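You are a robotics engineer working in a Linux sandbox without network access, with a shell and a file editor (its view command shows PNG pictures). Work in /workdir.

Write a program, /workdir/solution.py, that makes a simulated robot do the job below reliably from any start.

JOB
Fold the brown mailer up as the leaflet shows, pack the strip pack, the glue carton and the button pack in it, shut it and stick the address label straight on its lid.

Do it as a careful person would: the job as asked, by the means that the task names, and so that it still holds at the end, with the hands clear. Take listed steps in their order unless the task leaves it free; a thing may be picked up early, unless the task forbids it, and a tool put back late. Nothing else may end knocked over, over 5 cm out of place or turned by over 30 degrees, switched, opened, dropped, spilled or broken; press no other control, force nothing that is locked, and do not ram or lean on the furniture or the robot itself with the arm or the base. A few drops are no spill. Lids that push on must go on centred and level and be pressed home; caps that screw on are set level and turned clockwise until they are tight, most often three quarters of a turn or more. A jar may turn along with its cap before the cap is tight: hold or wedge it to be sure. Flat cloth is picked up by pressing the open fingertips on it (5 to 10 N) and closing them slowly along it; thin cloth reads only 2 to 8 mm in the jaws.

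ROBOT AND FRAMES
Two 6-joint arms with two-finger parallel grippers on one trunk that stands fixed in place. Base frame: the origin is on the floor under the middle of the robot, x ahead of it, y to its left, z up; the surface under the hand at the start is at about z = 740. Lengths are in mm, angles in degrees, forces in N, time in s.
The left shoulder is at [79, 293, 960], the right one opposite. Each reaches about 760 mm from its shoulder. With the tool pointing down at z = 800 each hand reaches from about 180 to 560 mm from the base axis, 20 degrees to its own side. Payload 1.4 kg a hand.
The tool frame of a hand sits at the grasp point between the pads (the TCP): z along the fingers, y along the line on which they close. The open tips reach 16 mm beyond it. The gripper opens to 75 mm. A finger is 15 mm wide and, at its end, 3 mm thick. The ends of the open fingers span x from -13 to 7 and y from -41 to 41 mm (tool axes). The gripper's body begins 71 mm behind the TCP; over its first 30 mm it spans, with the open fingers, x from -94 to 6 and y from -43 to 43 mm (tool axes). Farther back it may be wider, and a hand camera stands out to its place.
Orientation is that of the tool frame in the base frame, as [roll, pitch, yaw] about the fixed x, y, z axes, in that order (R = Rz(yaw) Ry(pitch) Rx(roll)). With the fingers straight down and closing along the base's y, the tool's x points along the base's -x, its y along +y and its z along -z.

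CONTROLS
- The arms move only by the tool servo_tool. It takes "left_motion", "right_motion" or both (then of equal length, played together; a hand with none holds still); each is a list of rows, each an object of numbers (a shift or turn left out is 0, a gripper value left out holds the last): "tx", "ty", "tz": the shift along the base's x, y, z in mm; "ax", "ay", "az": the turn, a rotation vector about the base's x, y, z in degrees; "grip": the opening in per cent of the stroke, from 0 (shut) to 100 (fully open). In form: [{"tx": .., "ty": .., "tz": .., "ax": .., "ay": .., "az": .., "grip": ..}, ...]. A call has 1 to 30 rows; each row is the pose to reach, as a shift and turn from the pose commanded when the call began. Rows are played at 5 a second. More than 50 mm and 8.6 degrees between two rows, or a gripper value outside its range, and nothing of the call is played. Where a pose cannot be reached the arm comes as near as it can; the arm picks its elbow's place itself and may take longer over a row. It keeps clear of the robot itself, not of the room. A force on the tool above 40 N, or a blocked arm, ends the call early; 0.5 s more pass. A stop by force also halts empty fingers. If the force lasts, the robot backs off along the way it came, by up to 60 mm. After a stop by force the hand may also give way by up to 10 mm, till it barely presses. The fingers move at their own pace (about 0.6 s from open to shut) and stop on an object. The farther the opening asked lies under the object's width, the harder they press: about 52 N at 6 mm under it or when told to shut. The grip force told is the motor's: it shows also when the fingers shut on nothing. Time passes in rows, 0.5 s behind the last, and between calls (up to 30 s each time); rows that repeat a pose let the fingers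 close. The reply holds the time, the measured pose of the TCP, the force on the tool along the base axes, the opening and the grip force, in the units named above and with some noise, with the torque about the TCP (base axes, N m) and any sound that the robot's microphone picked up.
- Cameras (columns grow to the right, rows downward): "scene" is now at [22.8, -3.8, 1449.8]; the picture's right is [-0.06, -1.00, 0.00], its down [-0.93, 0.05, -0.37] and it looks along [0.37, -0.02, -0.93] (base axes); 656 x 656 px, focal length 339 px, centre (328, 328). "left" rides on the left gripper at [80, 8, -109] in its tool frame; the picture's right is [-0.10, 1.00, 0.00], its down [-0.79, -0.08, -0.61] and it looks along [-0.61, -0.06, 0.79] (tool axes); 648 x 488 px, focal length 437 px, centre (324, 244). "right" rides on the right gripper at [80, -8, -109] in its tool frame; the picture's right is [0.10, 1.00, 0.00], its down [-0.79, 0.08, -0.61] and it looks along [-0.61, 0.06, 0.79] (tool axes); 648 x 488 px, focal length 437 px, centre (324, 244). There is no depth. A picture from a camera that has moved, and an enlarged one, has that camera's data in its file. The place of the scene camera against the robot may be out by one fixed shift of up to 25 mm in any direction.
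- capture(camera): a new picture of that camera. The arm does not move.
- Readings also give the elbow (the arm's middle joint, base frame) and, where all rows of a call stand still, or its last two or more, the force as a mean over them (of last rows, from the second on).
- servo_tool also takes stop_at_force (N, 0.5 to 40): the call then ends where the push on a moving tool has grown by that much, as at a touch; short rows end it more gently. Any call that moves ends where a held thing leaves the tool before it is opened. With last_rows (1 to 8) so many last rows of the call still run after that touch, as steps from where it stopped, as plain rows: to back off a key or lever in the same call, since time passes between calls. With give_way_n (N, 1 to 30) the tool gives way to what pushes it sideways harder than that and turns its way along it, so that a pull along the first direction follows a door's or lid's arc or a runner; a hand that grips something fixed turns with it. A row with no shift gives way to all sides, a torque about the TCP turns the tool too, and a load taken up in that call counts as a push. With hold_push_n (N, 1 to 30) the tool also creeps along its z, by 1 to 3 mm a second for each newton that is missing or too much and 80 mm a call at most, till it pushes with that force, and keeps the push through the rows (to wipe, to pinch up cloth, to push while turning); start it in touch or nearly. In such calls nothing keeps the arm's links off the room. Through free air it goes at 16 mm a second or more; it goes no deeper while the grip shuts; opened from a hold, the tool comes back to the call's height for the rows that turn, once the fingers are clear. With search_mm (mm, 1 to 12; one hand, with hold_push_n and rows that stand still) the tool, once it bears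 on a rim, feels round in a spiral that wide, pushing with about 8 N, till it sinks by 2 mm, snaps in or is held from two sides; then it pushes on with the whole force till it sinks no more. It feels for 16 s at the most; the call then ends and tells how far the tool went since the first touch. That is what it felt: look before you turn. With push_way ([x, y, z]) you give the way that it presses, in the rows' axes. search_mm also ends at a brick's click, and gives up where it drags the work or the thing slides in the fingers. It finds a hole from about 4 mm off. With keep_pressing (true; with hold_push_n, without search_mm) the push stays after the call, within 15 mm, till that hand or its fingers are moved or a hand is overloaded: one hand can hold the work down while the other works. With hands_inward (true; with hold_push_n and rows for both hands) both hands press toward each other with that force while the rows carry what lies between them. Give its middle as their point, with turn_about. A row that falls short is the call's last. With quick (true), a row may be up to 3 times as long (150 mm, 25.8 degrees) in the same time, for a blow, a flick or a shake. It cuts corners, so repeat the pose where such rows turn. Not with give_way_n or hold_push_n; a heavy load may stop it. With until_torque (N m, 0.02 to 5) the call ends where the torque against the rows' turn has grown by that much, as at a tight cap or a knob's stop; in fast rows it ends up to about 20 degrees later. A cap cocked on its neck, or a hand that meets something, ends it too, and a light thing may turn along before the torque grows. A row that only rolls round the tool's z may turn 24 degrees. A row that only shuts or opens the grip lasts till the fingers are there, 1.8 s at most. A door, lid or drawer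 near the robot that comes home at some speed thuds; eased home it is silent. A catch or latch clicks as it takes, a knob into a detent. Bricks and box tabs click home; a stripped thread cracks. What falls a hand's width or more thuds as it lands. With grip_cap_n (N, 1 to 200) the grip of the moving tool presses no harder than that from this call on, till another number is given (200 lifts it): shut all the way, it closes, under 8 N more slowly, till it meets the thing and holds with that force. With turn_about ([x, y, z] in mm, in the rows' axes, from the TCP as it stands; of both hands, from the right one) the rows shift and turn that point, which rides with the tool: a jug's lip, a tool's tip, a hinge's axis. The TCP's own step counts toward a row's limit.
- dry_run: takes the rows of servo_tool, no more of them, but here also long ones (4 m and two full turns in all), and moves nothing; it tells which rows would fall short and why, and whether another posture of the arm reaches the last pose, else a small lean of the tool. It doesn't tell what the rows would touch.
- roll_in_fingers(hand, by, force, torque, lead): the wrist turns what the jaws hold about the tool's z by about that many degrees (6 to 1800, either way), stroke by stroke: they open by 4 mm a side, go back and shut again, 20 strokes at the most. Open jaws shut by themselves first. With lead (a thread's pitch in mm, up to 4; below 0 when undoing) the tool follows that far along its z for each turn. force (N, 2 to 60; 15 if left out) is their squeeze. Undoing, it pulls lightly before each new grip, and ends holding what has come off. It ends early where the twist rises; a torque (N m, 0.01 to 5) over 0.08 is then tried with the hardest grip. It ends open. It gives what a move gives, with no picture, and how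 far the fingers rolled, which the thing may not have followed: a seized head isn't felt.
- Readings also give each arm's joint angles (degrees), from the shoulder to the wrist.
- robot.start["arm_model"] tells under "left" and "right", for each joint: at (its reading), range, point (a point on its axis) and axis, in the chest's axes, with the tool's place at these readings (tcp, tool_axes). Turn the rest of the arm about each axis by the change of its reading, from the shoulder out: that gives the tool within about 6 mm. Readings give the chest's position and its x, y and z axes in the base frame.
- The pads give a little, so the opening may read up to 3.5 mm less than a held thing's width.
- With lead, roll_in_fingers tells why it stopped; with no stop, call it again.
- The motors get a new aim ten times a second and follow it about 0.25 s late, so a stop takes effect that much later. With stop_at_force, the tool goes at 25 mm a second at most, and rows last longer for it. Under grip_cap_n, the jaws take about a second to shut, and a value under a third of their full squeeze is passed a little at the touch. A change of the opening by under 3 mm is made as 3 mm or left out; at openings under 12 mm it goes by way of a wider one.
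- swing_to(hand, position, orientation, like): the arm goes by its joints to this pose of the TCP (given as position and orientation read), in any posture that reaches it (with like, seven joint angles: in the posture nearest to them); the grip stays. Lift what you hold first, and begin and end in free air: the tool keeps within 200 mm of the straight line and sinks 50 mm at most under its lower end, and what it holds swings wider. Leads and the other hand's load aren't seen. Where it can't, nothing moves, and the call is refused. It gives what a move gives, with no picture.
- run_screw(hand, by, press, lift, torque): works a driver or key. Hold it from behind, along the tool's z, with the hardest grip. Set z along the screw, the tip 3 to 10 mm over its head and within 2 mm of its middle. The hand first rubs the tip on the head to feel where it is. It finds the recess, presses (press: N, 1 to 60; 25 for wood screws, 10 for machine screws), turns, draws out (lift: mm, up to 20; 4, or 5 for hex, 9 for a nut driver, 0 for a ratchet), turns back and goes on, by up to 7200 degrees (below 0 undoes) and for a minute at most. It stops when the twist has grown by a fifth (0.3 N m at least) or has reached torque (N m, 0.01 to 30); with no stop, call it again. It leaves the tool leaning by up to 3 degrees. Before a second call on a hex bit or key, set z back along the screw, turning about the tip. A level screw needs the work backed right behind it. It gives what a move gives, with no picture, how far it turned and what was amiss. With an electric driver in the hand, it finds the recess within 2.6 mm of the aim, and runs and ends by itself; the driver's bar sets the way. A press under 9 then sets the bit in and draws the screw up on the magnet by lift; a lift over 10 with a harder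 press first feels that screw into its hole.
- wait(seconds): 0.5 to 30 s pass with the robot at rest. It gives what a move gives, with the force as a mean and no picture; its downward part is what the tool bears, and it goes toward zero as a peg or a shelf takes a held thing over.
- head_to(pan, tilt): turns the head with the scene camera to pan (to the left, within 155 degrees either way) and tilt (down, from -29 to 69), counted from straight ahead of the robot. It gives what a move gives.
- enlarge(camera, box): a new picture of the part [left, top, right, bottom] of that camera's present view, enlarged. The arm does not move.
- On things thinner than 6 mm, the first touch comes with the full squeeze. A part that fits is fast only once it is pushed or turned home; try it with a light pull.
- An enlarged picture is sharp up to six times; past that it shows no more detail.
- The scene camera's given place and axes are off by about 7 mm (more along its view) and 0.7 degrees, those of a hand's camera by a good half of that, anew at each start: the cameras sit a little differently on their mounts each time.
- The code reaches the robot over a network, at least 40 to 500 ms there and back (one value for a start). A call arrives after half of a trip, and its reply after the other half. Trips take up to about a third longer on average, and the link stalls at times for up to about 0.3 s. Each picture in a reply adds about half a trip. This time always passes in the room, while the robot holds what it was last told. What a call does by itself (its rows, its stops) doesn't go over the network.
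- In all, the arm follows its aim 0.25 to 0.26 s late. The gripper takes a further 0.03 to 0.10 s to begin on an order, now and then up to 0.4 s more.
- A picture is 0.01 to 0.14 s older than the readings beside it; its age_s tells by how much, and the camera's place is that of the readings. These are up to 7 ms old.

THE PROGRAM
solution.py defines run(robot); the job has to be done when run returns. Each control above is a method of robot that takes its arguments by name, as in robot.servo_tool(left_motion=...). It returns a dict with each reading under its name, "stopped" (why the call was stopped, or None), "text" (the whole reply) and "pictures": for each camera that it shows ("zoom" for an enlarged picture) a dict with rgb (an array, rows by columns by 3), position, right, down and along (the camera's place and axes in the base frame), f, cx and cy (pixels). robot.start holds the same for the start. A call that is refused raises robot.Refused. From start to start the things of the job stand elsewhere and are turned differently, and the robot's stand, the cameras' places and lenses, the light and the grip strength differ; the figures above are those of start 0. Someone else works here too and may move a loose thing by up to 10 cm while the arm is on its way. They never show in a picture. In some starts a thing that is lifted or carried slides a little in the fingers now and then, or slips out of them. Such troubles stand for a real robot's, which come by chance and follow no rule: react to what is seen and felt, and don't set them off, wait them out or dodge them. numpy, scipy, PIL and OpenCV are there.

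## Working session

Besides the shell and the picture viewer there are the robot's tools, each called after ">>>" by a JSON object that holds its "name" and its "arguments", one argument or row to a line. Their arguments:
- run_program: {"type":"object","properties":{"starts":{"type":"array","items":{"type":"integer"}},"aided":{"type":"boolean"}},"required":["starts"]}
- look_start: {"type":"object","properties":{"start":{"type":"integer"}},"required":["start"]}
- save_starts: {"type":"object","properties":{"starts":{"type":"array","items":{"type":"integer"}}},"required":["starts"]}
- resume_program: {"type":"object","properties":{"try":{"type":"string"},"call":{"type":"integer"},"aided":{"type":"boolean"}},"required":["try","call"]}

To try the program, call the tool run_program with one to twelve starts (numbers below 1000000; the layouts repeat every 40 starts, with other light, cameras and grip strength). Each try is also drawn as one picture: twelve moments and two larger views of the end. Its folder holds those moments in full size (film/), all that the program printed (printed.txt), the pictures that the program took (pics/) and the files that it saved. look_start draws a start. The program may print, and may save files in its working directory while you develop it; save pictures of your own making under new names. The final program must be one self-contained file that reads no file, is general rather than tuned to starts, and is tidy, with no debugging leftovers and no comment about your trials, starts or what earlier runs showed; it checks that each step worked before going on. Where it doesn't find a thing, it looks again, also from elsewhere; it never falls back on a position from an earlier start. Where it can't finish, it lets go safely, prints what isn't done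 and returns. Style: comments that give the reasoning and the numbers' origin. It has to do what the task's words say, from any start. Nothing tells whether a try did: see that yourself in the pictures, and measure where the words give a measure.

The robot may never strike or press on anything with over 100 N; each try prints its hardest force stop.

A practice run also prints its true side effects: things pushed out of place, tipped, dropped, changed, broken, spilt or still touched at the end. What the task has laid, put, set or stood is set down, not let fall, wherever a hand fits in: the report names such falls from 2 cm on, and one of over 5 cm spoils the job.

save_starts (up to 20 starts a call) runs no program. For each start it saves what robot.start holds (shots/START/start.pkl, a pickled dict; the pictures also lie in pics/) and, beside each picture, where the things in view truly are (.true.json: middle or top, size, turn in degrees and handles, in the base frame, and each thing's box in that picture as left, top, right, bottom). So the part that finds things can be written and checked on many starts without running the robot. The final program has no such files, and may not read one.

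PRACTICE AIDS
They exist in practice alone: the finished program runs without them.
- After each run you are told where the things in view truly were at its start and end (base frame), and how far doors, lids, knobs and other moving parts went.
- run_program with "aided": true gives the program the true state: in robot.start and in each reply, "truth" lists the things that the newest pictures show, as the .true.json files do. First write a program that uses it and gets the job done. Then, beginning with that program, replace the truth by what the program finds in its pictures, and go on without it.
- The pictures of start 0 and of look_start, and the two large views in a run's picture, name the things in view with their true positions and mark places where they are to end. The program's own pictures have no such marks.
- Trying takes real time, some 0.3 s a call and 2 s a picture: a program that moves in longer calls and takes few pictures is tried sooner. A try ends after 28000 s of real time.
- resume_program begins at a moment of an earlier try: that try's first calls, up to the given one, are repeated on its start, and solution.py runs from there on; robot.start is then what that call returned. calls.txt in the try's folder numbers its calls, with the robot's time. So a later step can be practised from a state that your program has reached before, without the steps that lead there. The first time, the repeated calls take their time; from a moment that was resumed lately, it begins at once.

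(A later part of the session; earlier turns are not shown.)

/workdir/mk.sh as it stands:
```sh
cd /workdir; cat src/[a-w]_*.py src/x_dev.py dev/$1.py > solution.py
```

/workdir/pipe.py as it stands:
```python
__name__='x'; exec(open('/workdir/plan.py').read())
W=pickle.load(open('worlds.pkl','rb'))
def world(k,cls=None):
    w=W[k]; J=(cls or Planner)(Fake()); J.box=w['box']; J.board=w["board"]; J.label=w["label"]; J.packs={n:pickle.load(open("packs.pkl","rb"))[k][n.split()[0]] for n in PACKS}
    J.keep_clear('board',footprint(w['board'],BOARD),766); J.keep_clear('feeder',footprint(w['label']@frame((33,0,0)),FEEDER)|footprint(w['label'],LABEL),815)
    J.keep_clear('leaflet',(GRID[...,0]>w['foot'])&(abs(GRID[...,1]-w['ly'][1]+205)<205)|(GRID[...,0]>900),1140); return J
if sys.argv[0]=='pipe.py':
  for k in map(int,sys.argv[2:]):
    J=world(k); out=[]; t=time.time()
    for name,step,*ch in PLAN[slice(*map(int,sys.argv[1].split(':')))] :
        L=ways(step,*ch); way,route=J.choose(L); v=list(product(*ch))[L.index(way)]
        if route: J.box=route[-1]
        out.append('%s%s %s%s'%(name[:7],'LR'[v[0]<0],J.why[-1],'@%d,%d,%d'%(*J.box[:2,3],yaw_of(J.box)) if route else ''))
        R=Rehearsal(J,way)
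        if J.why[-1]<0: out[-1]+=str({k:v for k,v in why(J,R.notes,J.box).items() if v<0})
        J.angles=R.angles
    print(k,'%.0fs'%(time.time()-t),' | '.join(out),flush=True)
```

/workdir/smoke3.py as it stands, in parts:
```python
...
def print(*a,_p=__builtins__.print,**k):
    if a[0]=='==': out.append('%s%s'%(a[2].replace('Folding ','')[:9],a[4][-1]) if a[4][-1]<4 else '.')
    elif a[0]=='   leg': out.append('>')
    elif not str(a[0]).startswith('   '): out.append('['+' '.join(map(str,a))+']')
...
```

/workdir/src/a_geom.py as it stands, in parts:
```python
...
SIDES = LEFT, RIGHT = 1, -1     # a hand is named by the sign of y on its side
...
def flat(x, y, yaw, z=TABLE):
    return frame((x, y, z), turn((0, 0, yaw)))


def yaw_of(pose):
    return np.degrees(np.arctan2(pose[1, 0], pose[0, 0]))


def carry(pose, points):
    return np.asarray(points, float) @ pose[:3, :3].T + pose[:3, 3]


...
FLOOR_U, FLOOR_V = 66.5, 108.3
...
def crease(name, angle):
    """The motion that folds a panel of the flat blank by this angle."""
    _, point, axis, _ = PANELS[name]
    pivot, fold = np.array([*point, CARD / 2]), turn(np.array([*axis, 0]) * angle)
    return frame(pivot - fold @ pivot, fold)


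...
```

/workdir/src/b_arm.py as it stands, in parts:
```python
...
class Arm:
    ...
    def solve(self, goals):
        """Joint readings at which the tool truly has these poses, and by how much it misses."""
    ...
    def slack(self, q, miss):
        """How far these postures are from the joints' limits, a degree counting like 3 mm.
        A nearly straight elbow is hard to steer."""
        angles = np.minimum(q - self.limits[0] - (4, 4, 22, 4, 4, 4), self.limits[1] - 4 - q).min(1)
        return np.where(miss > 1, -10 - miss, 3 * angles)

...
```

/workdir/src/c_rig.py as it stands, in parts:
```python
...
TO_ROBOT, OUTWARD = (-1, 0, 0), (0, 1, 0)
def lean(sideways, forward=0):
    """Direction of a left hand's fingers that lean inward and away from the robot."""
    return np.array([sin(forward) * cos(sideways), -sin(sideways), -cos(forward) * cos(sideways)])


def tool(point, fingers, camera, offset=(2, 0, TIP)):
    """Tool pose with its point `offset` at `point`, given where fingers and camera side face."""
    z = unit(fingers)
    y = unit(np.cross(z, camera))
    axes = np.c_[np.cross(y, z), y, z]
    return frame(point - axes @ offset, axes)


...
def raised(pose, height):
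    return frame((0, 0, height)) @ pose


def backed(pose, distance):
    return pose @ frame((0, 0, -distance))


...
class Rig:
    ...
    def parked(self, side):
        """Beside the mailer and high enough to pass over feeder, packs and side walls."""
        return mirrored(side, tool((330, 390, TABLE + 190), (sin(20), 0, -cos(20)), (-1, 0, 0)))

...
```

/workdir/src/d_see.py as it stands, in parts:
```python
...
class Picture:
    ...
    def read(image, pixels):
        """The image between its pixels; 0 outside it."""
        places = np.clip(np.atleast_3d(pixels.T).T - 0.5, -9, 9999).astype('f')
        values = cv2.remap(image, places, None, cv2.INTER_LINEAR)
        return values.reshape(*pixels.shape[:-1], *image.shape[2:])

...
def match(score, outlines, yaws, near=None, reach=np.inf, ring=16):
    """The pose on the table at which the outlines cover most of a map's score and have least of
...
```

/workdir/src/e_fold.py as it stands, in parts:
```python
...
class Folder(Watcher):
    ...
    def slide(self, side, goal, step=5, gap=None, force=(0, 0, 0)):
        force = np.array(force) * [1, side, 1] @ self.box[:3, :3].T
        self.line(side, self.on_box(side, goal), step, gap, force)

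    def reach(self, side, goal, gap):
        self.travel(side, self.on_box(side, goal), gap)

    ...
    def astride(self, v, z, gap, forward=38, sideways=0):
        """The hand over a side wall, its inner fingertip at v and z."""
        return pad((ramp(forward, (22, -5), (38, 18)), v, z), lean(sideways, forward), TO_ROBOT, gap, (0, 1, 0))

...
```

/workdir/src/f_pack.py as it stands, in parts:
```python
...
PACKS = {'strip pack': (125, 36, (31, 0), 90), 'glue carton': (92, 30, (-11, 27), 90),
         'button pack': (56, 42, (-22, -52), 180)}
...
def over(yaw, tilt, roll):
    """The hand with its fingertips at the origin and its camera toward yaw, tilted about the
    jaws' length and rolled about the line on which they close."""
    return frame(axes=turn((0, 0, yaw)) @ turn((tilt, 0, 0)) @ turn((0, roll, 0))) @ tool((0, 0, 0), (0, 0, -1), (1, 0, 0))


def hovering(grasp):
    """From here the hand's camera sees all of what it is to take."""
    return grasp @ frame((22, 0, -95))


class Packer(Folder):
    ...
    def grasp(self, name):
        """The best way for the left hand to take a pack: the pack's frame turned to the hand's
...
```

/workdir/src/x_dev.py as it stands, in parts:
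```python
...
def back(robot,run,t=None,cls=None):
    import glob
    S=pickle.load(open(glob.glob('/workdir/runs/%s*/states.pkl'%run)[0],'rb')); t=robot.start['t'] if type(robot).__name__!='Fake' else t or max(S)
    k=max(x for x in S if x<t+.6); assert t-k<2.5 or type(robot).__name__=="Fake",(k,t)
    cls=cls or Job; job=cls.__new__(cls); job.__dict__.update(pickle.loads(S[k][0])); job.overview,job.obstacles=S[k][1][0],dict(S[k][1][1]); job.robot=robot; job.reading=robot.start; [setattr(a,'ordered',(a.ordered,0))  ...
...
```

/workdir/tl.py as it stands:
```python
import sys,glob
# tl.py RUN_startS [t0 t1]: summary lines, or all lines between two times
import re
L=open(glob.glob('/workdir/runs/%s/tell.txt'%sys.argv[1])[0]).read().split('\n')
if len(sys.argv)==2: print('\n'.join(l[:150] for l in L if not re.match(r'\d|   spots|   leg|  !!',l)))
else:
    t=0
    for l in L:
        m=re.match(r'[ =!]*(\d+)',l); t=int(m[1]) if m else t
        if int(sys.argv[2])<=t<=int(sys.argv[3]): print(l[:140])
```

```bash
cd /workdir; awk '$2>780 && $2<794' runs/104_start72/calls.txt; python3 tl.py 104_start72 780 792 | cut -c1-100; grep -c "!!" runs/104_start72/tell.txt
cat > dev/p1.py <<'E'
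def trial(robot):
    job=back(robot,'104_start72'); a=job.arms[1]; s=1
    def show(): print([l for l in job.reading['text'].split('\n') if not re.match(r'(left|right)_(ft|el|gr|fin|for|mean)|chest|head',l)])
    def behind(a, out=0):
        return tool(carry(crease('back', a), (FLOOR_U + 150, 142, -8 - out)), lean(52, 24), TO_ROBOT)
    job.slide(s, backed(behind(80, 12), 55), 14); show()
    print(a.command[:3,3],Rotation.from_matrix(a.command[:3,:3]).as_euler('xyz',degrees=True),a.ordered)
    for rows in ([dict(tx=0)],[dict(tx=0,grip=40)],[dict(tx=0,grip=40),dict(tz=16)]):
        print(robot.dry_run(left_motion=rows)['text'], robot.dry_run(left_motion=rows,right_motion=[dict(tx=0)]*len(rows))['text'])
    sv=robot.servo_tool
    class R:
        Refused=robot.Refused
        def servo_tool(s,**k):
            for h in k: print(h,[np.round(list(r.values()),1).tolist() for r in k[h][:3]],len(k[h]))
            print(robot.dry_run(**k)['text']); return sv(**k)
    job.robot=R(); job.angles['back']=88
    try: job.reach(s, raised(job.astride(195, 84, 30, 22, 20), 50), 30)
    finally: show()
E
sh mk.sh p1
```

```text
313 781.0 s servo_tool
314 782.5 s servo_tool
315 784.0 s servo_tool
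316 785.4 s servo_tool
317 786.9 s servo_tool
318 789.0 s servo_tool
319 790.4 s servo_tool
320 792.0 s servo_tool
321 793.2 s servo_tool
781 before [-5.3  1.7 -0.7] F20
784 load 0.4 [-4.5  0.1 -7.9] F20 lid=2
785 load 0.3 [-1.1  1.3 -6.4] F19 Lwin=2 Lbe=85
787 load 0.4 [ 2.1  2.1 -5. ] F20 Lwin=6 Lbe=88
789 back [-1.7 -0.9 -0.5] F20 Lwin=2 Lbe=82 back=86
790 out [-0.1  0.2 -7.3] F20
  !! 792.0 left hand out of reach, approached as far as the arm can: row 1 (row 1: the arm can't tak
Rolling a side wall: an arm was stopped on its way
    792.0  [[13, -23, 28, -3, 39, -2], [0, 4, 3, 2, 8, 1], [-2, 0, -1], [2, -3, 19]] ["left hand out
6
```

```bash
cd /workdir; for s in 60 78 42; do echo "--- $s"; python3 tl.py 104_start$s | cut -c1-170 | awk '/Packing/{f=1} f' | head -24; done
```

```text
--- 60
== 1152.5 Packing the strip pack ('strip pack', -21, 17) (22,)
Packing the strip pack: an arm was stopped on its way
    1174.8 stopped in row 4 (left hand): the force on the tool passed its limit at 40  [[0, 6, -11, -1, -1, -1], [0, 0, 1, -1, 1, 1], [-2, 0, 1], [0, 
   1186 [410. 171.  -2.]   Lbe:81/90 
== 1185.6 Packing the strip pack ('strip pack', -21, np.int64(20)) (22,)
Packing the strip pack: an arm was stopped on its way
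    1207.3 stopped in row 4 (left hand): the force on the tool passed its limit at 40  [[0, 6, -10, 1, -1, -1], [0, -1, -1, -1, -1, -1], [10, 2, 0], [
   1218 [410. 171.  -2.]   Lbe:81/90 
== 1217.7 Packing the strip pack ('strip pack', -21, 17) (22,)
Packing the strip pack: an arm was stopped on its way
    1239.7 stopped in row 4 (left hand): the force on the tool passed its limit at 40  [[0, 6, -12, 2, -1, 0], [0, 1, 1, 0, -1, 0], [8, 1, -1], [0, 0,
   1250 [410. 171.  -2.]   Lbe:81/90 
== 1250.2 Packing the strip pack ('strip pack', -21, np.int64(20)) (22,)
Packing the strip pack: an arm was stopped on its way
    1272.2 stopped in row 4 (left hand): the force on the tool passed its limit at 40  [[0, 7, -11, 1, -1, 0], [0, -1, -1, -1, 0, 0], [-13, -3, 2], [0
   1283 [410. 171.  -2.]   Lbe:81/90 
FAILED Failed('Packing the strip pack did not work') [2411, 2251, 2201, 453]
--- 78
== 1120.1 Packing the strip pack ('strip pack', -21, 17) (34,)
   1176 [411. -20.   1.]   
   packed strip pack [  0.4  59.  -41.4  88.1]
    strip pack ([441.0, 2.0, 751.0], [125.0, 36.0, 16.0], -79.0, 0, [743.0, 759.0])
== 1176.5 Packing the strip pack ('strip pack', -21, np.int64(24)) (33,)
   1225 [419. -22.   3.]   
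   packed strip pack [  8.3  50.3 -62.4  64.2]
    strip pack ([448.0, -19.0, 751.0], [125.0, 36.0, 16.0], -91.0, 0, [743.0, 759.0])
== 1224.8 Packing the glue carton ('glue carton', -9, 17) (39,)
Packing the glue carton: the left arm cannot reach its work
    1238.1  [[0, 1, 0, -2, -1, -1], [0, 0, 0, -1, 1, 0], [-12, -2, 0], [-1, 0, 1]] []
   1249 [419. -22.   3.]   
== 1249.3 Packing the glue carton ('glue carton', -9, np.int64(30)) (37,)
   1298 [419. -22.   3.]   
   packed glue carton [-27.7   2.6   0.9  93. ]
    glue carton ([405.0, 26.0, 751.0], [92.0, 30.0, 17.0], -85.0, 0, [743.0, 760.0])
== 1298.0 Packing the glue carton ('glue carton', -9, 17) (39,)
Packing the glue carton: the glue carton does not lie where it was seen
    1406.2  [[1, -2, 1, -1, -1, 1], [1, 1, -1, 2, 1, 0], [6, 8, 2], [-1, 2, -1]] []
   1426 [419. -22.   3.]   
   packed glue carton [-27.9   2.5   0.9  93. ]
    glue carton ([405.0, 26.0, 751.0], [92.0, 30.0, 17.0], -85.0, 0, [743.0, 760.0])
== 1425.8 Packing the glue carton ('glue carton', -9, np.int64(30)) (39,)
Packing the glue carton: the glue carton does not lie where it was seen
--- 42
== 1228.6 Packing the strip pack ('strip pack', -21, 17) (23,)
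   1274 [460.  95.  -9.]   
   packed strip pack [ 18.2  54.4 -59.5  65.6]
    strip pack ([505.0, 93.0, 751.0], [125.0, 36.0, 16.0], -98.0, 0, [743.0, 759.0])
== 1273.8 Packing the glue carton ('glue carton', -9, 17) (27,)
   1319 [458.  96.  -8.]   
   packed glue carton [-30.8   4.8 -24.2  69.4]
    glue carton ([459.0, 124.0, 751.0], [92.0, 30.0, 17.0], -99.0, 0, [743.0, 760.0])
== 1319.0 Packing the button pack ('button pack', 10, np.int64(20)) (31,)
   1362 [458.  96.  -8.]   
== 1361.9 Packing the button pack ('button pack', 10, 17) (20,)
Packing the button pack: the button pack is nowhere to be seen
    1383.9  [[0, -1, 1, -2, -1, 1], [0, -1, 0, -2, -1, 1], [5, 4, 3], [6, -2, 3]] []
   1388 [458.  96.  -8.]   
== 1387.9 Packing the button pack ('button pack', 10, np.int64(20)) (31,)
Packing the button pack: the button pack is nowhere to be seen
    1409.3  [[0, -2, 1, -1, -1, 1], [0, -1, 1, -2, -1, 2], [7, 4, 3], [6, -3, 3]] []
   1414 [458.  96.  -8.]   
== 1413.6 Packing the button pack ('button pack', 10, 17) (20,)
Packing the button pack: the button pack is nowhere to be seen
    1435.3  [[1, -1, 1, -2, -1, 1], [0, -1, 1, -2, -1, 1], [7, 3, 4], [6, -3, 2]] []
   1440 [458.  96.  -8.]   
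FAILED Failed('Packing the button pack did not work') [2411, 2251, 2201, 453]
```

>>> {"name": "resume_program", "arguments": {
  "try": "104_start72",
  "call": 318,
  "aided": true
}}

```text
start 72: the program ran to its end; ended at 797 s after 9 calls; force stops 0; side effects: ml box front is still touched; picture: runs/106_start72/film.png
truly, at the start (base frame, mm): brown mailer middle [417.0, -39.0, 741.0], turned -59.0 degrees; strip pack middle [549.0, 326.0, 757.0], turned -98.0 degrees; brown mailer inside top [421.0, -36.0, 743.0], turned -59.0 degrees; glue carton middle [475.0, 337.0, 757.0], turned -98.0 degrees; button pack middle [401.0, 348.0, 757.0], turned -98.0 degrees; address label middle [443.0, -418.0, 815.0], turned -69.0 degrees; brown mailer front wall middle [329.0, -92.0, 741.0], turned to 0.0 degrees (shut 90.0, open 0.0); brown mailer left front ear middle [260.0, 25.0, 741.0], turned to -0.0 degrees (shut 90.0, open 0.0); brown mailer right front ear middle [400.0, -207.0, 741.0], turned to -0.0 degrees (shut 90.0, open 0.0); brown mailer left outer wall middle [342.0, 86.0, 741.0], turned to 0.0 degrees (shut 90.0, open 0.0); brown mailer right outer wall middle [492.0, -163.0, 741.0], turned to 0.0 degrees (shut 90.0, open 0.0); brown mailer left wall top middle [322.0, 120.0, 741.0], turned to 0.0 degrees (shut 90.0, open 0.0); brown mailer back wall middle [506.0, 15.0, 741.0], turned to -0.0 degrees (shut 90.0, open 0.0); brown mailer right wall top middle [512.0, -197.0, 741.0], turned to 0.0 degrees (shut 90.0, open 0.0); brown mailer left inner wall middle [302.0, 154.0, 741.0], turned to 0.0 degrees (shut 90.0, open 0.0); brown mailer left back ear middle [435.0, 130.0, 741.0], turned to 0.0 degrees (shut 90.0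, open 0.0)
truly, at the end (base frame, mm): brown mailer middle [409.0, -45.0, 742.0], turned -85.0 degrees; strip pack middle [549.0, 326.0, 757.0], turned -98.0 degrees; brown mailer inside top [413.0, -44.0, 743.0], turned -85.0 degrees; glue carton middle [475.0, 337.0, 757.0], turned -98.0 degrees; button pack middle [401.0, 348.0, 757.0], turned -98.0 degrees; address label middle [443.0, -418.0, 815.0], turned -69.0 degrees; brown mailer right front ear middle [382.0, -154.0, 777.0], turned to 86.1 degrees (shut 90.0, open 0.0); brown mailer left inner wall middle [395.0, 131.0, 830.0], turned to 9.5 degrees (shut 90.0, open 0.0); brown mailer front wall middle [343.0, -50.0, 778.0], turned to 90.1 degrees (shut 90.0, open 0.0); brown mailer left wall top middle [395.0, 120.0, 793.0], turned to 24.1 degrees (shut 90.0, open 0.0); brown mailer right back ear middle [457.0, -149.0, 779.0], turned to 83.8 degrees (shut 90.0, open 0.0); brown mailer right outer wall middle [422.0, -189.0, 742.0], turned to 0.1 degrees (shut 90.0, open 0.0); brown mailer left lid wing middle [469.0, 85.0, 880.0], turned to 1.5 degrees (shut 90.0, open 0.0); brown mailer left outer wall middle [398.0, 91.0, 766.0], turned to 40.9 degrees (shut 90.0, open 0.0); brown mailer right wall top middle [425.0, -229.0, 742.0], turned to 0.1 degrees (shut 90.0, open 0.0); brown mailer back wall middle [478.0, -39.0, 778.0], turned to 86.4 degrees (shut 90.0, open 0.0)
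truly, parts that move: brown mailer front wall turns from 90 (shut) to 0 (open) degrees: 0 at the start, 0 to 116.9 on the way, 90.1 at the end; brown mailer left front ear turns from 90 (shut) to 0 (open) degrees: -0 at the start, -0 to 158.1 on the way, 86.7 at the end; brown mailer right front ear turns from 90 (shut) to 0 (open) degrees: -0 at the start, -1 to 159.5 on the way, 86.1 at the end; brown mailer left outer wall turns from 90 (shut) to 0 (open) degrees: 0 at the start, -2.3 to 90.4 on the way, 40.9 at the end; brown mailer right outer wall turns from 90 (shut) to 0 (open) degrees: 0 at the start, 0 to 3 on the way, 0.1 at the end; brown mailer left wall top turns from 90 (shut) to 0 (open) degrees: 0 at the start, -1 to 42.2 on the way, 24.1 at the end; brown mailer back wall turns from 90 (shut) to 0 (open) degrees: -0 at the start, -0 to 145 on the way, 86.4 at the end; brown mailer right wall top turns from 90 (shut) to 0 (open) degrees: 0 at the start, 0 to 0.3 on the way, 0.1 at the end
['t: 791.5', 'left_position: [492.4, 157.3, 917.8]', 'left_orientation: [-125.3, 5.2, -161.4]', 'left_joint angles: [0.4, 31.3, 0.0, 96.7, 23.4, 41.0, 29.6]', 'right_position: [349.2, -115.0, 794.7]', 'right_orientation: [-179.4, 41.4, -83.4]', 'right_joint angles: [20.1, 23.4, 0.0, 126.4, 17.9, 50.1, -71.8]', "left joints allow a turn about the tool's z of: [150.0, -90.0]", "right joints allow a turn about the tool's z of: [200.0, -40.0]"]
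[493.6 159.1 938.7] [-124.2    7.2 -162.3] (array([ 0. , 29.3, 95.2, 25.7, 40. , 28.1]), array([0., 0., 0., 0., 0., 0.]))
every row is in reach every row is in reach
every row is in reach every row is in reach
every row is in reach every row is in reach
left_motion [[0.0, 0.0, 0.0, 0.0, 0.0, 0.0, 40.0], [0.3, 0.0, 16.6, 0.0, 0.0, 0.0, 40.0], [-0.2, 0.0, 33.3, 0.0, 0.0, 0.0, 40.0]] 15
right_motion [[0.0, 0.0, 0.0, 0.0, 0.0, 0.0], [0.0, 0.0, 0.0, 0.0, 0.0, 0.0], [0.0, 0.0, 0.0, 0.0, 0.0, 0.0]] 15
every row is in reach
['t: 796.9', 'left_position: [380.2, 169.4, 878.2]', 'left_orientation: [-158.3, 16.9, -164.9]', 'left_joint angles: [13.4, 7.6, 0.0, 123.5, 24.0, 78.7, 27.8]', 'right_position: [349.2, -114.9, 794.7]', 'right_orientation: [-179.4, 41.4, -83.4]', 'right_joint angles: [20.1, 23.4, 0.0, 126.4, 17.8, 50.2, -71.8]', "left joints allow a turn about the tool's z of: [150.0, -90.0]", "right joints allow a turn about the tool's z of: [200.0, -40.0]"]
cpu 2 mem 143
```

```bash
cd /workdir; python3 tl.py 104_start60 1152 1176 | cut -c1-120; python3 tl.py 104_start78 1120 1298 | cut -c1-120; sed -n 175,312p src/d_see.py
```

```text
   1152 [409. 171.  -2.] Rout=89 Rtop=81 Rinn=99  Lbe:81/90 
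== 1152.5 Packing the strip pack ('strip pack', -21, 17) (22,)
1172 over pack [-6.4 -2.2 -9.8]
  !! 1174.8 stopped in row 4 (left hand): the force on the tool passed its limit at 40 N (the readings are from after th
Packing the strip pack: an arm was stopped on its way
    1174.8 stopped in row 4 (left hand): the force on the tool passed its limit at 40  [[0, 6, -11, -1, -1, -1], [0, 0, 
   1120 [411. -20.   1.] Lwin=0 Rout=90 Rtop=81 Rinn=98  mis[41.  0.]
== 1120.1 Packing the strip pack ('strip pack', -21, 17) (34,)
1138 over pack [-5.9  0.7 -8.4]
1141 at pack [-0.2  1.3  5.1]
1144 gripped 36.5 [1.4 2.  0.9]
1146 lifted 36.5 35N [-1.7  0.9 -9.7]
1148 lifted 36.5 35N [ -6.1  -2.6 -14.3]
1157 above 36.5 [-7.6  5.4 -5.8]
1160 low 36.5 [-3.5  1.3 -0.6]
1163 down 36.5 [-2.   1.3  1.5]
1168 off [-0.9  2.2 -5.6]
   1176 [411. -20.   1.]   
   packed strip pack [  0.4  59.  -41.4  88.1]
    strip pack ([441.0, 2.0, 751.0], [125.0, 36.0, 16.0], -79.0, 0, [743.0, 759.0])
== 1176.5 Packing the strip pack ('strip pack', -21, np.int64(24)) (33,)
1195 over pack [-0.8  0.7  0.2] box[409.7 -20.1   0.9   3. ]
1196 at pack [-0.  -0.2  9.5] box[413.3 -21.8   2.2   0. ] lid=-2
1200 gripped 36.5 [ 2.  -2.4  6.9] box[416.4 -22.1   2.4   0. ] lid=1
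1202 lifted 36.5 35N [-2.5  3.1 -7.7]
1203 lifted 36.5 35N [ 0.5  3.4 -6.2]
1205 above 36.5 [ -3.7   4.9 -10.1]
1208 low 36.5 [-2.4  2.7 -0.3]
1211 down 36.5 [0.1 0.4 5.5]
1216 off [ 2.7  2.7 -4.4]
   1225 [419. -22.   3.]   
   packed strip pack [  8.3  50.3 -62.4  64.2]
    strip pack ([448.0, -19.0, 751.0], [125.0, 36.0, 16.0], -91.0, 0, [743.0, 759.0])
== 1224.8 Packing the glue carton ('glue carton', -9, 17) (39,)
Packing the glue carton: the left arm cannot reach its work
    1238.1  [[0, 1, 0, -2, -1, -1], [0, 0, 0, -1, 1, 0], [-12, -2, 0], [-1, 0, 1]] []
   1249 [419. -22.   3.]   
== 1249.3 Packing the glue carton ('glue carton', -9, np.int64(30)) (37,)
1265 over pack [ 1.2 -1.2  4.7]
1268 at pack [ 1.7  0.6 12. ]
1272 gripped 29.2 [ 5.1  0.  11.8]
1274 lifted 29.2 35N [ -6.    1.1 -18.4]
1275 lifted 29.2 35N [ -6.9   0.1 -12.9]
1281 above 29.2 [-5.2  4.6 -5.2]
1284 low 29.2 [-2.9  3.  -1.6]
1287 down 29.2 [-3.2  3.3 -0.4]
1291 off [ 1.1  1.3 -3.2]
   1298 [419. -22.   3.]   
   packed glue carton [-27.7   2.6   0.9  93. ]
    glue carton ([405.0, 26.0, 751.0], [92.0, 30.0, 17.0], -85.0, 0, [743.0, 760.0])
== 1298.0 Packing the glue carton ('glue carton', -9, 17) (39,)
Packing the glue carton: the glue carton does not lie where it was seen
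            cv2.fillConvexPoly(picture.clear, picture.project(plate).astype('i4'), 0)
        for s, arm in self.arms.items():
            (centres,), radii = arm.balls(arm.joints(self.reading), self.reading[arm.name + '_finger_gap'])
            near = (radii < 15) | (s != side)
            picture.hide(centres[near], radii[near] * 1.15 + 3)
        return picture

    def step_aside(self, *sides):
        """Out of the scene camera's view of board and feeder."""
        for side in sides:
            self.travel(side, mirrored(side, tool((250, 580, TABLE + 200), (0, 0, -1), (-1, 0, 0))), 60)
            self.anchor(side)

    def survey(self):
        """Find the flat blank, and map what the hands and the mailer must keep clear of."""
        self.step_aside(LEFT, RIGHT)
        for tilt in (62, 54, 68):
            self.robot.head_to(pan=0, tilt=tilt)
            self.box = find_blank(self.picture())
            picture = self.picture(around=carry(self.box, RIM * 1.12))
            self.box = find_blank(picture, self.box)
            weights = align(picture, self.box)
            if weights is not None and self.map_obstacles():
                return inv(self.box) @ picture.pose, weights, picture.given
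        raise Failed('the mailer, the board or the label was not found')

    def map_obstacles(self):
        picture = self.overview
        clear = picture.from_above(picture.clear, TABLE) > 0.99
        colour = picture.from_above(picture.rgb, TABLE)
        mailer = np.any([footprint(self.box, outline) for *_, outline in PANELS.values()], 0)
        # The card serves as the measure of brightness and colour cast.
        card = self.cards[None] = np.median(colour[mailer & clear], 0)
        beside = clear & (distance_transform_edt(~mailer) > 2)
        # Where the plate does not hide the table's near edge, the lighter floor shows before it.
        xs, middle = GRID[:, 0, 0], beside & (np.abs(GRID[..., 1]) < 280)
        blue = np.array([np.median(row[free]) if free.sum() > 10 else 0 for row, free in zip(colour[..., 2], middle)])
        floor = (blue > 1.4 * np.median(blue[(xs > 280) & (xs < 340)])) & (xs > 212) & (xs < GRID[mailer, 0].min())
        self.table_edge = xs[floor].max(initial=0) + 8
        # What stands upright is drawn out away from the camera, so the leaflet and the wall are
        # the pale patches that reach the map's far end, and their near rim is their foot.
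        patches = label_patches(beside & (colour[..., 2] > 0.9 * card[2]))[0]
        self.keep_clear('leaflet', binary_fill_holes(np.isin(patches, patches[-1]) & (patches > 0)), TABLE + 400)
        beside &= self.obstacles['leaflet'][0] > 8
        light = np.clip(6 * (picture.rgb / card).mean(2) - 2.7, -1, 1)
        self.board, board_fit = match(np.where(beside, picture.from_above(light, BOARD_TOP), -1),
                                      [BOARD], range(0, 180, 4))
        self.keep_clear('board', footprint(self.board, BOARD), BOARD_TOP + 17)
        return board_fit > 0.65 and self.find_label(picture)

    def find_label(self, picture):
        """Look for the label on its feeder, anywhere but on the mailer, the board or the leaflet."""
        white = cv2.morphologyEx(picture.rgb[..., 2] / self.cards[None][2], cv2.MORPH_CLOSE, np.ones((5, 5)))
        white = picture.from_above(np.clip(3 * white - 3, -1, 1), FEEDER_TOP)
        beside = ((picture.from_above(picture.clear, TABLE) > 0.99) & (self.obstacles['leaflet'][0] > 8)
                  & (self.obstacles['board'][0] > 20) & ~footprint(self.box, rectangle(2 * FLOOR_U, 2 * FLOOR_V)))
        beside = on_map(beside, picture.behind(at_height(GRID, FEEDER_TOP)))
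        label, fit = match(np.where(beside, white, -1), [LABEL], range(-90, 90, 4))
        if fit > 0.65:
            self.note_label(raised(label, FEEDER_TOP - TABLE))
        return fit > 0.65

    def note_label(self, pose):
        """It hangs over the feeder's near edge."""
        self.label = pose
        self.keep_clear('feeder', footprint(pose @ frame((33, 0, 0)), FEEDER) | footprint(pose, LABEL), FEEDER_TOP)

    def viewpoints(self, side, count):
        """Postures, as unlike each other as can be, from which the hand's camera sees the blank."""
        arm, dice = self.arms[side], np.random.default_rng(0)
        picture = Picture(self.robot.start['pictures'][arm.name])
        mount = inv(arm.nominal(arm.joints(self.robot.start))[0][0]) @ picture.given
        rim, poses = carry(self.box, RIM), []
        while len(poses) < 600:
            sideways, forward, bearing, distance = dice.uniform((-10, -5, 0, 260), (55, 45, 360, 360))
            pose = mirrored(side, tool((0, 0, 0), lean(sideways, forward), (cos(bearing), sin(bearing), 0)))
            camera = pose @ mount
            # The fingers fill the lower half of the picture.
            pose = frame(rim[dice.integers(len(rim))] - carry(camera, (0, -distance / 4, distance))) @ pose
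            inside = np.abs(picture.project(rim, pose @ mount) / picture.centre - (1, 0.5)) < (0.85, 0.4)
            if camera[2, 2] < -0.75 and inside.all(1).sum() > 120:
                poses.append(pose)
        postures, miss = arm.solve(poses)
        good = (miss < 1) & (np.min(list(self.room(side, postures, 75).values()), 0) > 50)
        postures = postures[good & np.all((postures > arm.limits[0] + 8) & (postures < arm.limits[1] - 8), 1)]
        chosen = [np.argmin(norm(postures - postures.mean(0), axis=1))]
        while len(chosen) < count:
            apart = norm((postures[:, None] - postures[chosen]) / postures.std(0), axis=2)
            chosen.append(np.argmax(apart.min(1)))
        return postures[chosen]

    def calibrate(self, scene):
        """The hands stand up to 30 mm and 6 degrees from where they are read. Each camera's pose
        over the flat blank is measured in many postures, and the arms' errors are fitted to it."""
        box, views = self.box, {LEFT: [], RIGHT: []}
        for side, arm in self.arms.items():
            postures, colours = list(self.viewpoints(side, 10)), []
            while postures:
                q = postures.pop(np.argmin(norm(postures - arm.aim, axis=1)))
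                try:
                    self.travel(side, arm.true(q)[0][0], 75)
                except Failed:
                    continue
                self.stay(side, rows=1)
                picture = self.picture(side)
                weights = align(picture, box)
                if weights is not None:
                    card = picture.project(carry(box, RIM - 15 * RIM_NORMALS))
                    colours += list(picture.read(picture.rgb, card)[picture.read(picture.clear, card) > 0.99])
                    views[side].append((inv(box) @ picture.pose, weights, picture.given, arm.joints(self.reading)))
            if len(views[side]) < 6:
                raise Failed(f'the {arm.name} camera did not find the flat mailer')
            self.cards[side] = np.median(colours, 0)
            self.step_aside(side)
        return self.fit_errors(box, scene, views)

    def fit_errors(self, box, scene, views):
        def off(place, camera, view):
            error = inv(place @ view[0]) @ camera
            return view[1] @ np.r_[error[:3, 3], turn_vector(error[:3, :3])]

        def misses(x):
            place = box @ flat(*x[:3], 0)
            wrong = inv(scene[2]) @ place @ scene[0]
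            parts = [wrong[:3, 3] / 16, turn_vector(wrong[:3, :3]) / 0.7, x[3:]]
            for (side, arm), error in zip(self.arms.items(), x[3:].reshape(2, 4, 6) * ERROR_SIZES):
                *_, given, q = zip(*views[side])
                cameras = arm.camera(np.array(q), np.array(given), error)
                parts += [off(place, camera, view) for camera, view in zip(cameras, views[side])]
            return np.concatenate(parts)

        fit = least_squares(misses, np.zeros(51), loss='soft_l1', f_scale=2, ftol=1e-3)
        fit = least_squares(misses, fit.x, loss='cauchy', f_scale=3, ftol=1e-4)
        for arm, error in zip(self.arms.values(), fit.x[3:].reshape(2, 4, 6) * ERROR_SIZES):
            arm.error = error
        self.box = box @ flat(*fit.x[:3], 0)
        self.scene_error = inv(scene[2]) @ self.box @ scene[0]
        return fit.fun[54:]
```

```bash
cd /workdir; sh mk.sh f1; cat > t44.py <<'E'
import sys; __name__='x'; exec(open('/workdir/pipe.py').read())
for k in range(40):
    J=world(k,Job); J.angles={}; J.box=flat(410,0,0); J.angles={'back':90,'front':90,**{(n,s):a for s in SIDES for n,a in (('outer',90),('top',81),('inner',99),('front ear',90),('back ear',90))}}
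    J.arms[-1].aim=J.arms[-1].solve([J.parked(-1)])[0][0]; out=[]
    for n in PACKS:
        try:
            lying,size,tilt,roll=J.grasp(n); g=lying@over(0,tilt,roll); q,m=J.arms[1].solve([raised(g,0),hovering(g)])
            if q[0,2]<55 or J.arms[1].slack(q,m).min()<15: out.append('%s %s yaw%d t%d r%d J3=%d sl%s'%(n[:5],lying[:2,3].round(),yaw_of(lying),tilt,roll,q[0,2],J.arms[1].slack(q,m).round()))
        except Failed as e: out.append(str(e))
    if out: print(k,' | '.join(out))
E
python3 t44.py
```

```text
1 glue  [606. 297.] yaw127 t0 r20 J3=41 sl[51. 65.] | butto [666. 342.] yaw127 t-8 r35 J3=40 sl[ 50. 107.]
3 butto [557. 458.] yaw-101 t0 r20 J3=54 sl[93. 65.]
4 butto [659. 448.] yaw-176 t0 r35 J3=50 sl[ 79. 173.]
7 strip [677. 385.] yaw126 t-8 r45 J3=34 sl[31. 83.] | glue  [617. 340.] yaw126 t0 r25 J3=37 sl[40. 63.]
9 strip [590. 577.] yaw162 t0 r35 J3=38 sl[ 44. 109.] | glue  [568. 505.] yaw162 t0 r20 J3=45 sl[66. 90.]
12 glue  [564. 506.] yaw-71 t8 r20 J3=50 sl[76. 45.] | butto [635. 530.] yaw-161 t0 r35 J3=49 sl[ 78. 174.]
14 strip [580. 605.] yaw151 t-8 r35 J3=41 sl[ 53. 102.] | glue  [544. 539.] yaw151 t0 r20 J3=45 sl[63. 65.]
15 strip [672. 358.] yaw117 t-16 r25 J3=36 sl[37. 96.] | glue  [605. 324.] yaw117 t0 r25 J3=40 sl[51. 44.]
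16 strip [655. 573.] yaw-175 t0 r45 J3=46 sl[ 69. 178.] | glue  [662. 498.] yaw-175 t0 r35 J3=34 sl[ 31. 149.] | butto [669. 423.] yaw-175 t0 r35 J3=47 sl[ 72. 170.]
17 strip [624. 452.] yaw178 t0 r25 J3=40 sl[ 50. 132.] | glue  [621. 377.] yaw178 t0 r20 J3=38 sl[ 42. 112.] | butto [618. 302.] yaw178 t0 r20 J3=46 sl[ 66. 119.]
18 glue  [600. 336.] yaw118 t0 r20 J3=36 sl[38. 32.] | butto [666. 371.] yaw-152 t0 r35 J3=50 sl[ 81. 166.]
19 glue  [611. 413.] yaw134 t0 r30 J3=43 sl[58. 77.] | butto [665. 465.] yaw-136 t0 r40 J3=47 sl[ 70. 160.]
20 strip [666. 415.] yaw-104 t16 r25 J3=36 sl[ 37. 102.] | glue  [593. 433.] yaw-104 t0 r25 J3=40 sl[51. 54.]
21 strip [659. 387.] yaw-83 t16 r15 J3=23 sl[-2. 34.]
22 strip [650. 380.] yaw159 t0 r30 J3=42 sl[ 57. 136.] | glue  [624. 310.] yaw159 t0 r20 J3=37 sl[ 41. 104.]
23 glue  [617. 332.] yaw158 t0 r20 J3=42 sl[ 56. 105.] | butto [644. 401.] yaw158 t0 r30 J3=43 sl[ 57. 132.]
24 strip [630. 622.] yaw-166 t0 r45 J3=49 sl[ 76. 185.] | glue  [648. 549.] yaw-166 t0 r40 J3=49 sl[ 77. 182.] | butto [666. 476.] yaw-166 t0 r35 J3=40 sl[ 49. 160.]
27 butto [578. 435.] yaw128 t0 r20 J3=41 sl[54. 38.]
29 butto [530. 531.] yaw142 t0 r20 J3=52 sl[85. 56.]
30 strip [661. 310.] yaw-103 t16 r20 J3=40 sl[48. 89.] | glue  [589. 327.] yaw-103 t0 r25 J3=45 sl[65. 26.]
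31 butto [551. 485.] yaw125 t0 r25 J3=48 sl[73. 26.]
34 strip [539. 593.] yaw167 t0 r25 J3=45 sl[65. 99.]
36 strip [617. 342.] yaw-89 t8 r20 J3=40 sl[49. 29.]
37 strip [642. 369.] yaw179 t0 r25 J3=40 sl[ 51. 137.] | glue  [643. 444.] yaw179 t0 r30 J3=45 sl[ 65. 152.] | butto [644. 519.] yaw179 t0 r35 J3=39 sl[ 47. 149.]
38 strip [732. 330.] yaw141 t-16 r45 J3=41 sl[ 53. 160.] | glue  [685. 271.] yaw141 t0 r40 J3=39 sl[ 48. 136.] | butto [638. 212.] yaw141 t0 r30 J3=50 sl[ 79. 146.]
39 butto [651. 260.] yaw176 t0 r25 J3=34 sl[ 33. 130.]
```

```bash
cd /workdir; for s in 47 40 54 52; do echo "--- $s"; python3 tl.py 104_start$s | cut -c1-190 | awk '/Packing the glue/{f=1} f' | grep -v "^    [a-z]" | head -17; done
```

```text
--- 47
== 1075.5 Packing the glue carton ('glue carton', -9, 17) (30,)
   1125 [400.  67.  -2.]   
   packed glue carton [-25.4   7.  -13.3  79.5]
== 1125.4 Packing the button pack ('button pack', 10, np.int64(20)) (35,)
   1172 [401.  67.  -1.]   
   packed button pack [-48.4   9.9 -84.6 -17.8]
== 1171.5 Packing the button pack ('button pack', 10, 17) (24,)
Packing the button pack: the button pack is nowhere to be seen
    1214.6  [[0, -1, 1, -1, -1, 0], [0, -1, 1, -2, -1, 2], [5, 4, 3], [6, -4, 2]] []
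   1218 [405.  67.  -4.]   
   packed button pack [-45.8  10.9 -85.2 -19.3]
== 1218.5 Packing the button pack ('button pack', 10, np.int64(20)) (37,)
Looking at the mailer: the mailer is not to be made out
    1277.4  [[0, 1, 1, -2, 1, 1], [0, -1, 0, -1, -1, 1], [-1, 2, 4], [2, -2, 0]] []
FAILED Failed('the mailer is not to be made out') [2411, 2251, 2211, 2194, 2397, 1151, 453]
--- 40
== 1381.4 Packing the glue carton ('glue carton', -9, 17) (29,)
   1434 [407.  30.  -6.]   
   packed glue carton [-26.8   3.8  -8.7  83.4]
== 1434.3 Packing the button pack ('button pack', 10, np.int64(20)) (33,)
   1484 [407.  30.  -6.]   
   packed button pack [-45.2   9.6 -84.4 -19.6]
== 1484.4 Packing the button pack ('button pack', 10, 17) (23,)
Packing the button pack: an arm was stopped on its way
    1495.2 stopped in row 29 (left hand): the arm was blocked (forearm on something ou [[1, 4, -3, -1, 1, 1], [0, 0, 0, -1, 0, 0], [2, -2, 0], [0, 1, 
   1511 [408.  30.  -7.]   
   packed button pack [-45.3   9.3 -84.3 -19.6]
== 1511.3 Packing the button pack ('button pack', 10, np.int64(20)) (34,)
Packing the button pack: the button pack is nowhere to be seen
    1556.5  [[0, -1, 1, -1, -1, 1], [0, -1, 1, -2, -2, 1], [5, 4, 2], [6, -3, 3]] []
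   1561 [413.  30.  -9.]   
   packed button pack [-43.5   9.2 -80.7 -17.3]
   shift (1, (45, 15)) 59
--- 54
== 1155.9 Packing the glue carton ('glue carton', -9, 17) (25,)
Packing the glue carton: an arm was stopped on its way
    1178.7 stopped in row 5 (left hand): the force on the tool passed its limit at 40  [[0, 1, 2, -4, 1, 0], [0, 0, 0, -1, 1, 0], [0, 0, 1], [0, -1, 0
   1190 [387. 207.   5.]   
== 1189.9 Packing the glue carton ('glue carton', -9, np.int64(20)) (24,)
   1241 [387. 207.   5.]   
   packed glue carton [-28.   10.1 -21.7  72.6]
== 1241.0 Packing the button pack ('button pack', 10, np.int64(20)) (26,)
   1291 [387. 208.   5.]   
   packed button pack [-42.9  10.5 -86.3 -22.4]
== 1290.8 Packing the button pack ('button pack', 10, 17) (18,)
Packing the button pack: the button pack does not lie where it was seen
    1361.2  [[0, 1, 1, -1, -1, 1], [0, 1, -1, 1, 1, -1], [1, 1, 4], [-4, 4, -2]] []
   1379 [387. 208.   5.]   
   packed button pack [-43.   10.5 -86.3 -22.4]
== 1379.3 Packing the button pack ('button pack', 10, np.int64(20)) (27,)
Packing the button pack: the button pack does not lie where it was seen
--- 52
== 1229.3 Packing the glue carton ('glue carton', -9, 17) (27,)
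   1289 [366. 220.   9.]   Lbe:81/90 
   packed glue carton [-25.    5.6 -16.   76.2]
== 1288.6 Packing the button pack ('button pack', 10, 17) (16,)
   1340 [367. 220.   9.]   Lbe:81/90 
   packed button pack [-48.7   1.8 -84.  -21.9]
== 1340.2 Packing the button pack ('button pack', 10, np.int64(24)) (5,)
Packing the button pack: an arm was stopped on its way
    1357.2 stopped in row 3 (left hand): the force on the tool passed its limit at 42  [[2, 8, 5, -18, -7, 2], [0, 0, 0, 0, 0, 0], [-2, 1, 6], [-1, 0,
   1371 [367. 220.   9.]   Lbe:81/90 
   packed button pack [-48.8   1.7 -83.8 -21.8]
   shift (1, (30, 0)) 56
   1403 [366. 115.  10.]   Lbe:81/90 
   shift (1, (30, 0)) 59
   1428 [387.  12.   6.]   
== 1427.7 Folding ('wing', 1) (1, (45, 15), 22) (-155, 31)
   1474 [386.  12.   6.] Lwin=102  
```

```bash
cd /workdir; for s in 47 40 54 52 64; do grep -m1 -B1 -A1 "packed button" runs/104_start$s/tell.txt | cut -c1-150; done; python3 tl.py 104_start54 1160 1180 | cut -c1-140;  python3 tl.py 104_start47 1218 1280 | cut -c1-140; python3 tl.py 104_start40 1561 1800 | grep -v "^[0-9]" | cut -c1-170
```

```text
   1172 [401.  67.  -1.]   
   packed button pack [-48.4   9.9 -84.6 -17.8]
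    button pack ([382.0, 16.0, 751.0], [56.0, 42.0, 16.0], 1.0, 0, [743.0, 759.0])
   1484 [407.  30.  -6.]   
   packed button pack [-45.2   9.6 -84.4 -19.6]
    button pack ([370.0, -16.0, 751.0], [56.0, 42.0, 16.0], -4.0, 0, [743.0, 759.0])
   1291 [387. 208.   5.]   
   packed button pack [-42.9  10.5 -86.3 -22.4]
    button pack ([356.0, 153.0, 751.0], [56.0, 42.0, 16.0], 5.0, 0, [743.0, 759.0])
   1340 [367. 220.   9.]   Lbe:81/90 
   packed button pack [-48.7   1.8 -84.  -21.9]
    button pack ([345.0, 163.0, 751.0], [56.0, 42.0, 16.0], 97.0, 0, [743.0, 759.0])
   1448 [399. 140.   3.]   Lbe:81/90 
   packed button pack [-46.8  10.5 -84.  -17.7]
    button pack ([371.0, 79.0, 751.0], [56.0, 42.0, 16.0], 2.0, 0, [743.0, 759.0])
1176 over pack [-5.9 -2.  -4.7]
  !! 1178.7 stopped in row 5 (left hand): the force on the tool passed its limit at 40 N (the readings are from after the 
Packing the glue carton: an arm was stopped on its way
    1178.7 stopped in row 5 (left hand): the force on the tool passed its limit at 40  [[0, 1, 2, -4, 1, 0], [0, 0, 0, -1, 1, 0], [0, 0, 1],
   1218 [405.  67.  -4.]   
   packed button pack [-45.8  10.9 -85.2 -19.3]
    button pack ([385.0, 17.0, 751.0], [56.0, 42.0, 16.0], -2.0, 0, [743.0, 759.0])
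== 1218.5 Packing the button pack ('button pack', 10, np.int64(20)) (37,)
1242 over pack [-3.3  1.  -0.9] box[417.8  66.1  -2.3   0. ] lid=0
1245 at pack [-3.3  1.9  2.6] box[419.6  65.4  -1.7   0. ]
1252 gripped 56.8 [-2.7  0.7  2.4] box[425.6  65.8  -0.2   0. ] back=90
1254 lifted 56.8 36N [ -4.6   2.6 -10.8] box[422.8  68.2   0.    3. ] front=89
1255 lifted 56.8 37N [ -2.7   1.4 -10.3] box[424.6  67.    0.2   3. ]
1261 above 56.8 [-5.1  2.3 -5.6] box[336.2  58.   86.8  11. ]
1264 low 56.8 [-5.7  2.3 -5.6]
1267 down 56.8 [-2.4  2.1  9.2] box[344.4  55.8  86.9   9. ]
1271 off [ 0.3  0.3 -3.4] box[344.7  57.6  87.7   0. ] lid=3
Looking at the mailer: the mailer is not to be made out
    1277.4  [[0, 1, 1, -2, 1, 1], [0, -1, 0, -1, -1, 1], [-1, 2, 4], [2, -2, 0]] []
FAILED Failed('the mailer is not to be made out') [2411, 2251, 2211, 2194, 2397, 1151, 453]
   1561 [413.  30.  -9.]   
   packed button pack [-43.5   9.2 -80.7 -17.3]
    button pack ([373.0, -14.0, 751.0], [56.0, 42.0, 16.0], -7.0, 0, [743.0, 759.0])
   shift (1, (45, 15)) 59
   1596 [403. -46.  -1.]   
   leg [402.7 -45.3  -1.1] [403.  -46.3  -1. ]
== 1596.3 Folding ('wing', 1) (1, (55, 42), 22) (-138, 39)
   1653 [400. -46.  -1.] Lwin=102  
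   shift (1, (45, 15)) 49
   1683 [398.   6.  -2.]   
   leg [400.2  13.5  -1.5] [397.5   6.4  -2.3]
== 1683.2 Folding ('wing', -1) (-1, (45, 15), 22) (-23, 39)
   1739 [398.   6.  -2.] Rwin=102  
== 1739.2 Folding tuck (-1, (55, 42), 55) (24,)
   1796 [408.   7.  -1.] tuck=42  
```

```bash
cd /workdir; python3 tl.py 104_start52 1560 2400 | grep -v "^[0-9]" | cut -c1-150 | head -32; python3 tl.py 104_start40 1796 2400 | cut -c1-130 | tail -40;  python3 tl.py 104_start64 1690 2400 | grep -A12 "== .* Laying" | cut -c1-150 | head -24
```

```text
   1578 [444. 133.   6.] Rwin=91  
== 1577.5 Folding tuck (-1, (55, 42), 40) (36,)
   1624 [443. 133.   7.] tuck=43  
   shift (1, (55, 42)) 32
   1656 [453.  70.  22.]   
   leg [452.9  72.9  22.8] [452.7  70.1  22.2]
== 1655.9 Shutting the lid (1, 28, -10, 15) (27,)
   1710 [464. -50.  16.] lid=93 tuck=85  mis[279.   0.]
Laying the label on: the hands cannot reach the mailer to slide it
    1709.6  [[0, -2, 1, 1, -1, 1], [-1, -2, 1, 2, 2, -1], [7, 2, 2], [6, 0, 2]] []
   1719 [464. -50.  16.]   
Laying the label on: the hands cannot reach the mailer to slide it
    1718.7  [[0, -1, 1, 1, -1, 1], [0, -2, 1, 2, 1, -1], [6, 2, 1], [6, -1, 2]] []
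   1725 [464. -50.  16.]   
Laying the label on: the hands cannot reach the mailer to slide it
    1724.8  [[0, -1, 1, 1, -1, 1], [0, -1, 1, 2, 1, -1], [5, 2, 1], [5, 0, 1]] []
   1731 [464. -50.  16.]   
Laying the label on: the hands cannot reach the mailer to slide it
    1730.7  [[0, -1, 1, 1, -1, 1], [0, -1, 1, 2, 1, -1], [5, 3, 0], [5, 0, 0]] []
   1737 [464. -50.  16.]   
FAILED Failed('Laying the label on did not work') [2411, 2275, 2201, 453]
   1796 [408.   7.  -1.] tuck=42  
1817 gripped 2.4 [-1.7  2.6 -3.1]
   shift (1, (55, 42)) 31
   1832 [427.   4.  22.]   
   leg [428.4   7.   23. ] [427.2   3.8  22.1]
== 1832.0 Shutting the lid (1, 28, -10, 25) (47,)
1844 on wall [0.3 0.5 8.1] box[420.9   6.9  22.9   0. ]
1845 hold [-2.2  0.2  2. ] F25
1852 touch [-0.3  1.  -1.4] F24 tuck=45
1854 8 53 lag [-1.3 -1.6  6.2] off [-0.8 -0.9  3.7]  F26 tuck=59 lid=10
1855 14 64 lag [-3.  -2.9  0.7] off [-2.6 -2.7  4.2]  F26 tuck=66 lid=16
1857 21 75 lag [-1.6 -2.9 -0.8] off [-3.6 -4.4  3.7]  F25 tuck=74 lid=23
1858 28 87 lag [ 1.  -3.9 -0.5] off [-3.  -6.7  3.4]  F25 tuck=82 lid=31
1860 35 98 lag [ 4.7 -3.5  1.2] off [-0.2 -8.8  4.1]  F26 tuck=91 lid=39
1862 42 110 lag [ 4.3 -3.2  1.7] off [  2.4 -10.7   5.1]  F25 tuck=103 lid=44
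1863 42 110 lag [ 3.  -2.7  2. ] off [  4.2 -12.4   6.3]  F24
1867 clamped 46.5 10.9 [-3.1 13.3 -5.7] F25 tuck=114 lid=43
1868 lid 50 gap 45.8 [ 1.2  9.3 -2.2] F25 lid=52
1870 lid 59 gap 45.5 [ 0.4  8.7 -0.6] F24 lid=60
1872 lid 68 gap 41.3 [-1.3  8.  -1.6] F25 lid=71
1874 opened [ 6.3  4.7 -4.3] F25 tuck=102
1877 alone [-1.1 -1.8 -2.3] box[419.7 -28.6  24.2   5. ] tuck=100 Rinn=87 lid=76
1879 down [ 0.6 -4.3  5.6] box[419.7 -32.3  24.3   5. ] Rtop=91 lid=92 tuck=88
1881 pressed [ 2.3 -4.8  3.6] Rtop=89 Rinn=90
1885 off [ 1.5 -0.8 -3. ] box[418.7 -34.6  24.2   5. ]
Looking at the mailer: the mailer is not to be made out
    1891.9  [[-1, -1, 1, 1, -1, 0], [0, -1, 2, -1, 2, -1], [5, 1, 2], [6, -1, 3]] []
FAILED Failed('the mailer is not to be made out') [2411, 2262, 2211, 2194, 2397, 1151, 453]
== 1841.8 Laying the label on () (26,)
1855 before [ 0.5  0.2 -0.5]
1857 at label [-3.6  0.9 -5.6]
  !! 1858.1 stopped in row 2 (right hand): the force on the tool passed its limit at 40 N (the readings are from after the
Laying the label on: an arm was stopped on its way
    1858.1 stopped in row 2 (right hand): the force on the tool passed its limit at 40 [[0, -1, 0, 1, -1, 1], [1, 2, -1, 2, 2, 1], [1, 0, 0]
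   1869 [417.  35.  23.]   
== 1869.4 Laying the label on () (26,)
1882 before [ 0.1  0.  -1.6]
1884 at label [-3.8  1.4 -2.2]
1885 gripped 0.30 [ 2.7  0.2 14.9]
1890 lifted [1.8 0.3 0.9]
   1890 [417.  35.  23.]   
1906 above [ 0.2 -0.2 -2.2] F15 back=91
1908 touch [-1.7 -0.6 -2.3] F15
1911 low [-0.9 -1.4  4.4] F14
1915 out [-2.1 -1.  -3. ] F15
1919 free [ 0.8 -0.   0.6]
   1929 [418.  33.  23.]   
label [ -3.2 -23.3] -1.5102950960796948
```

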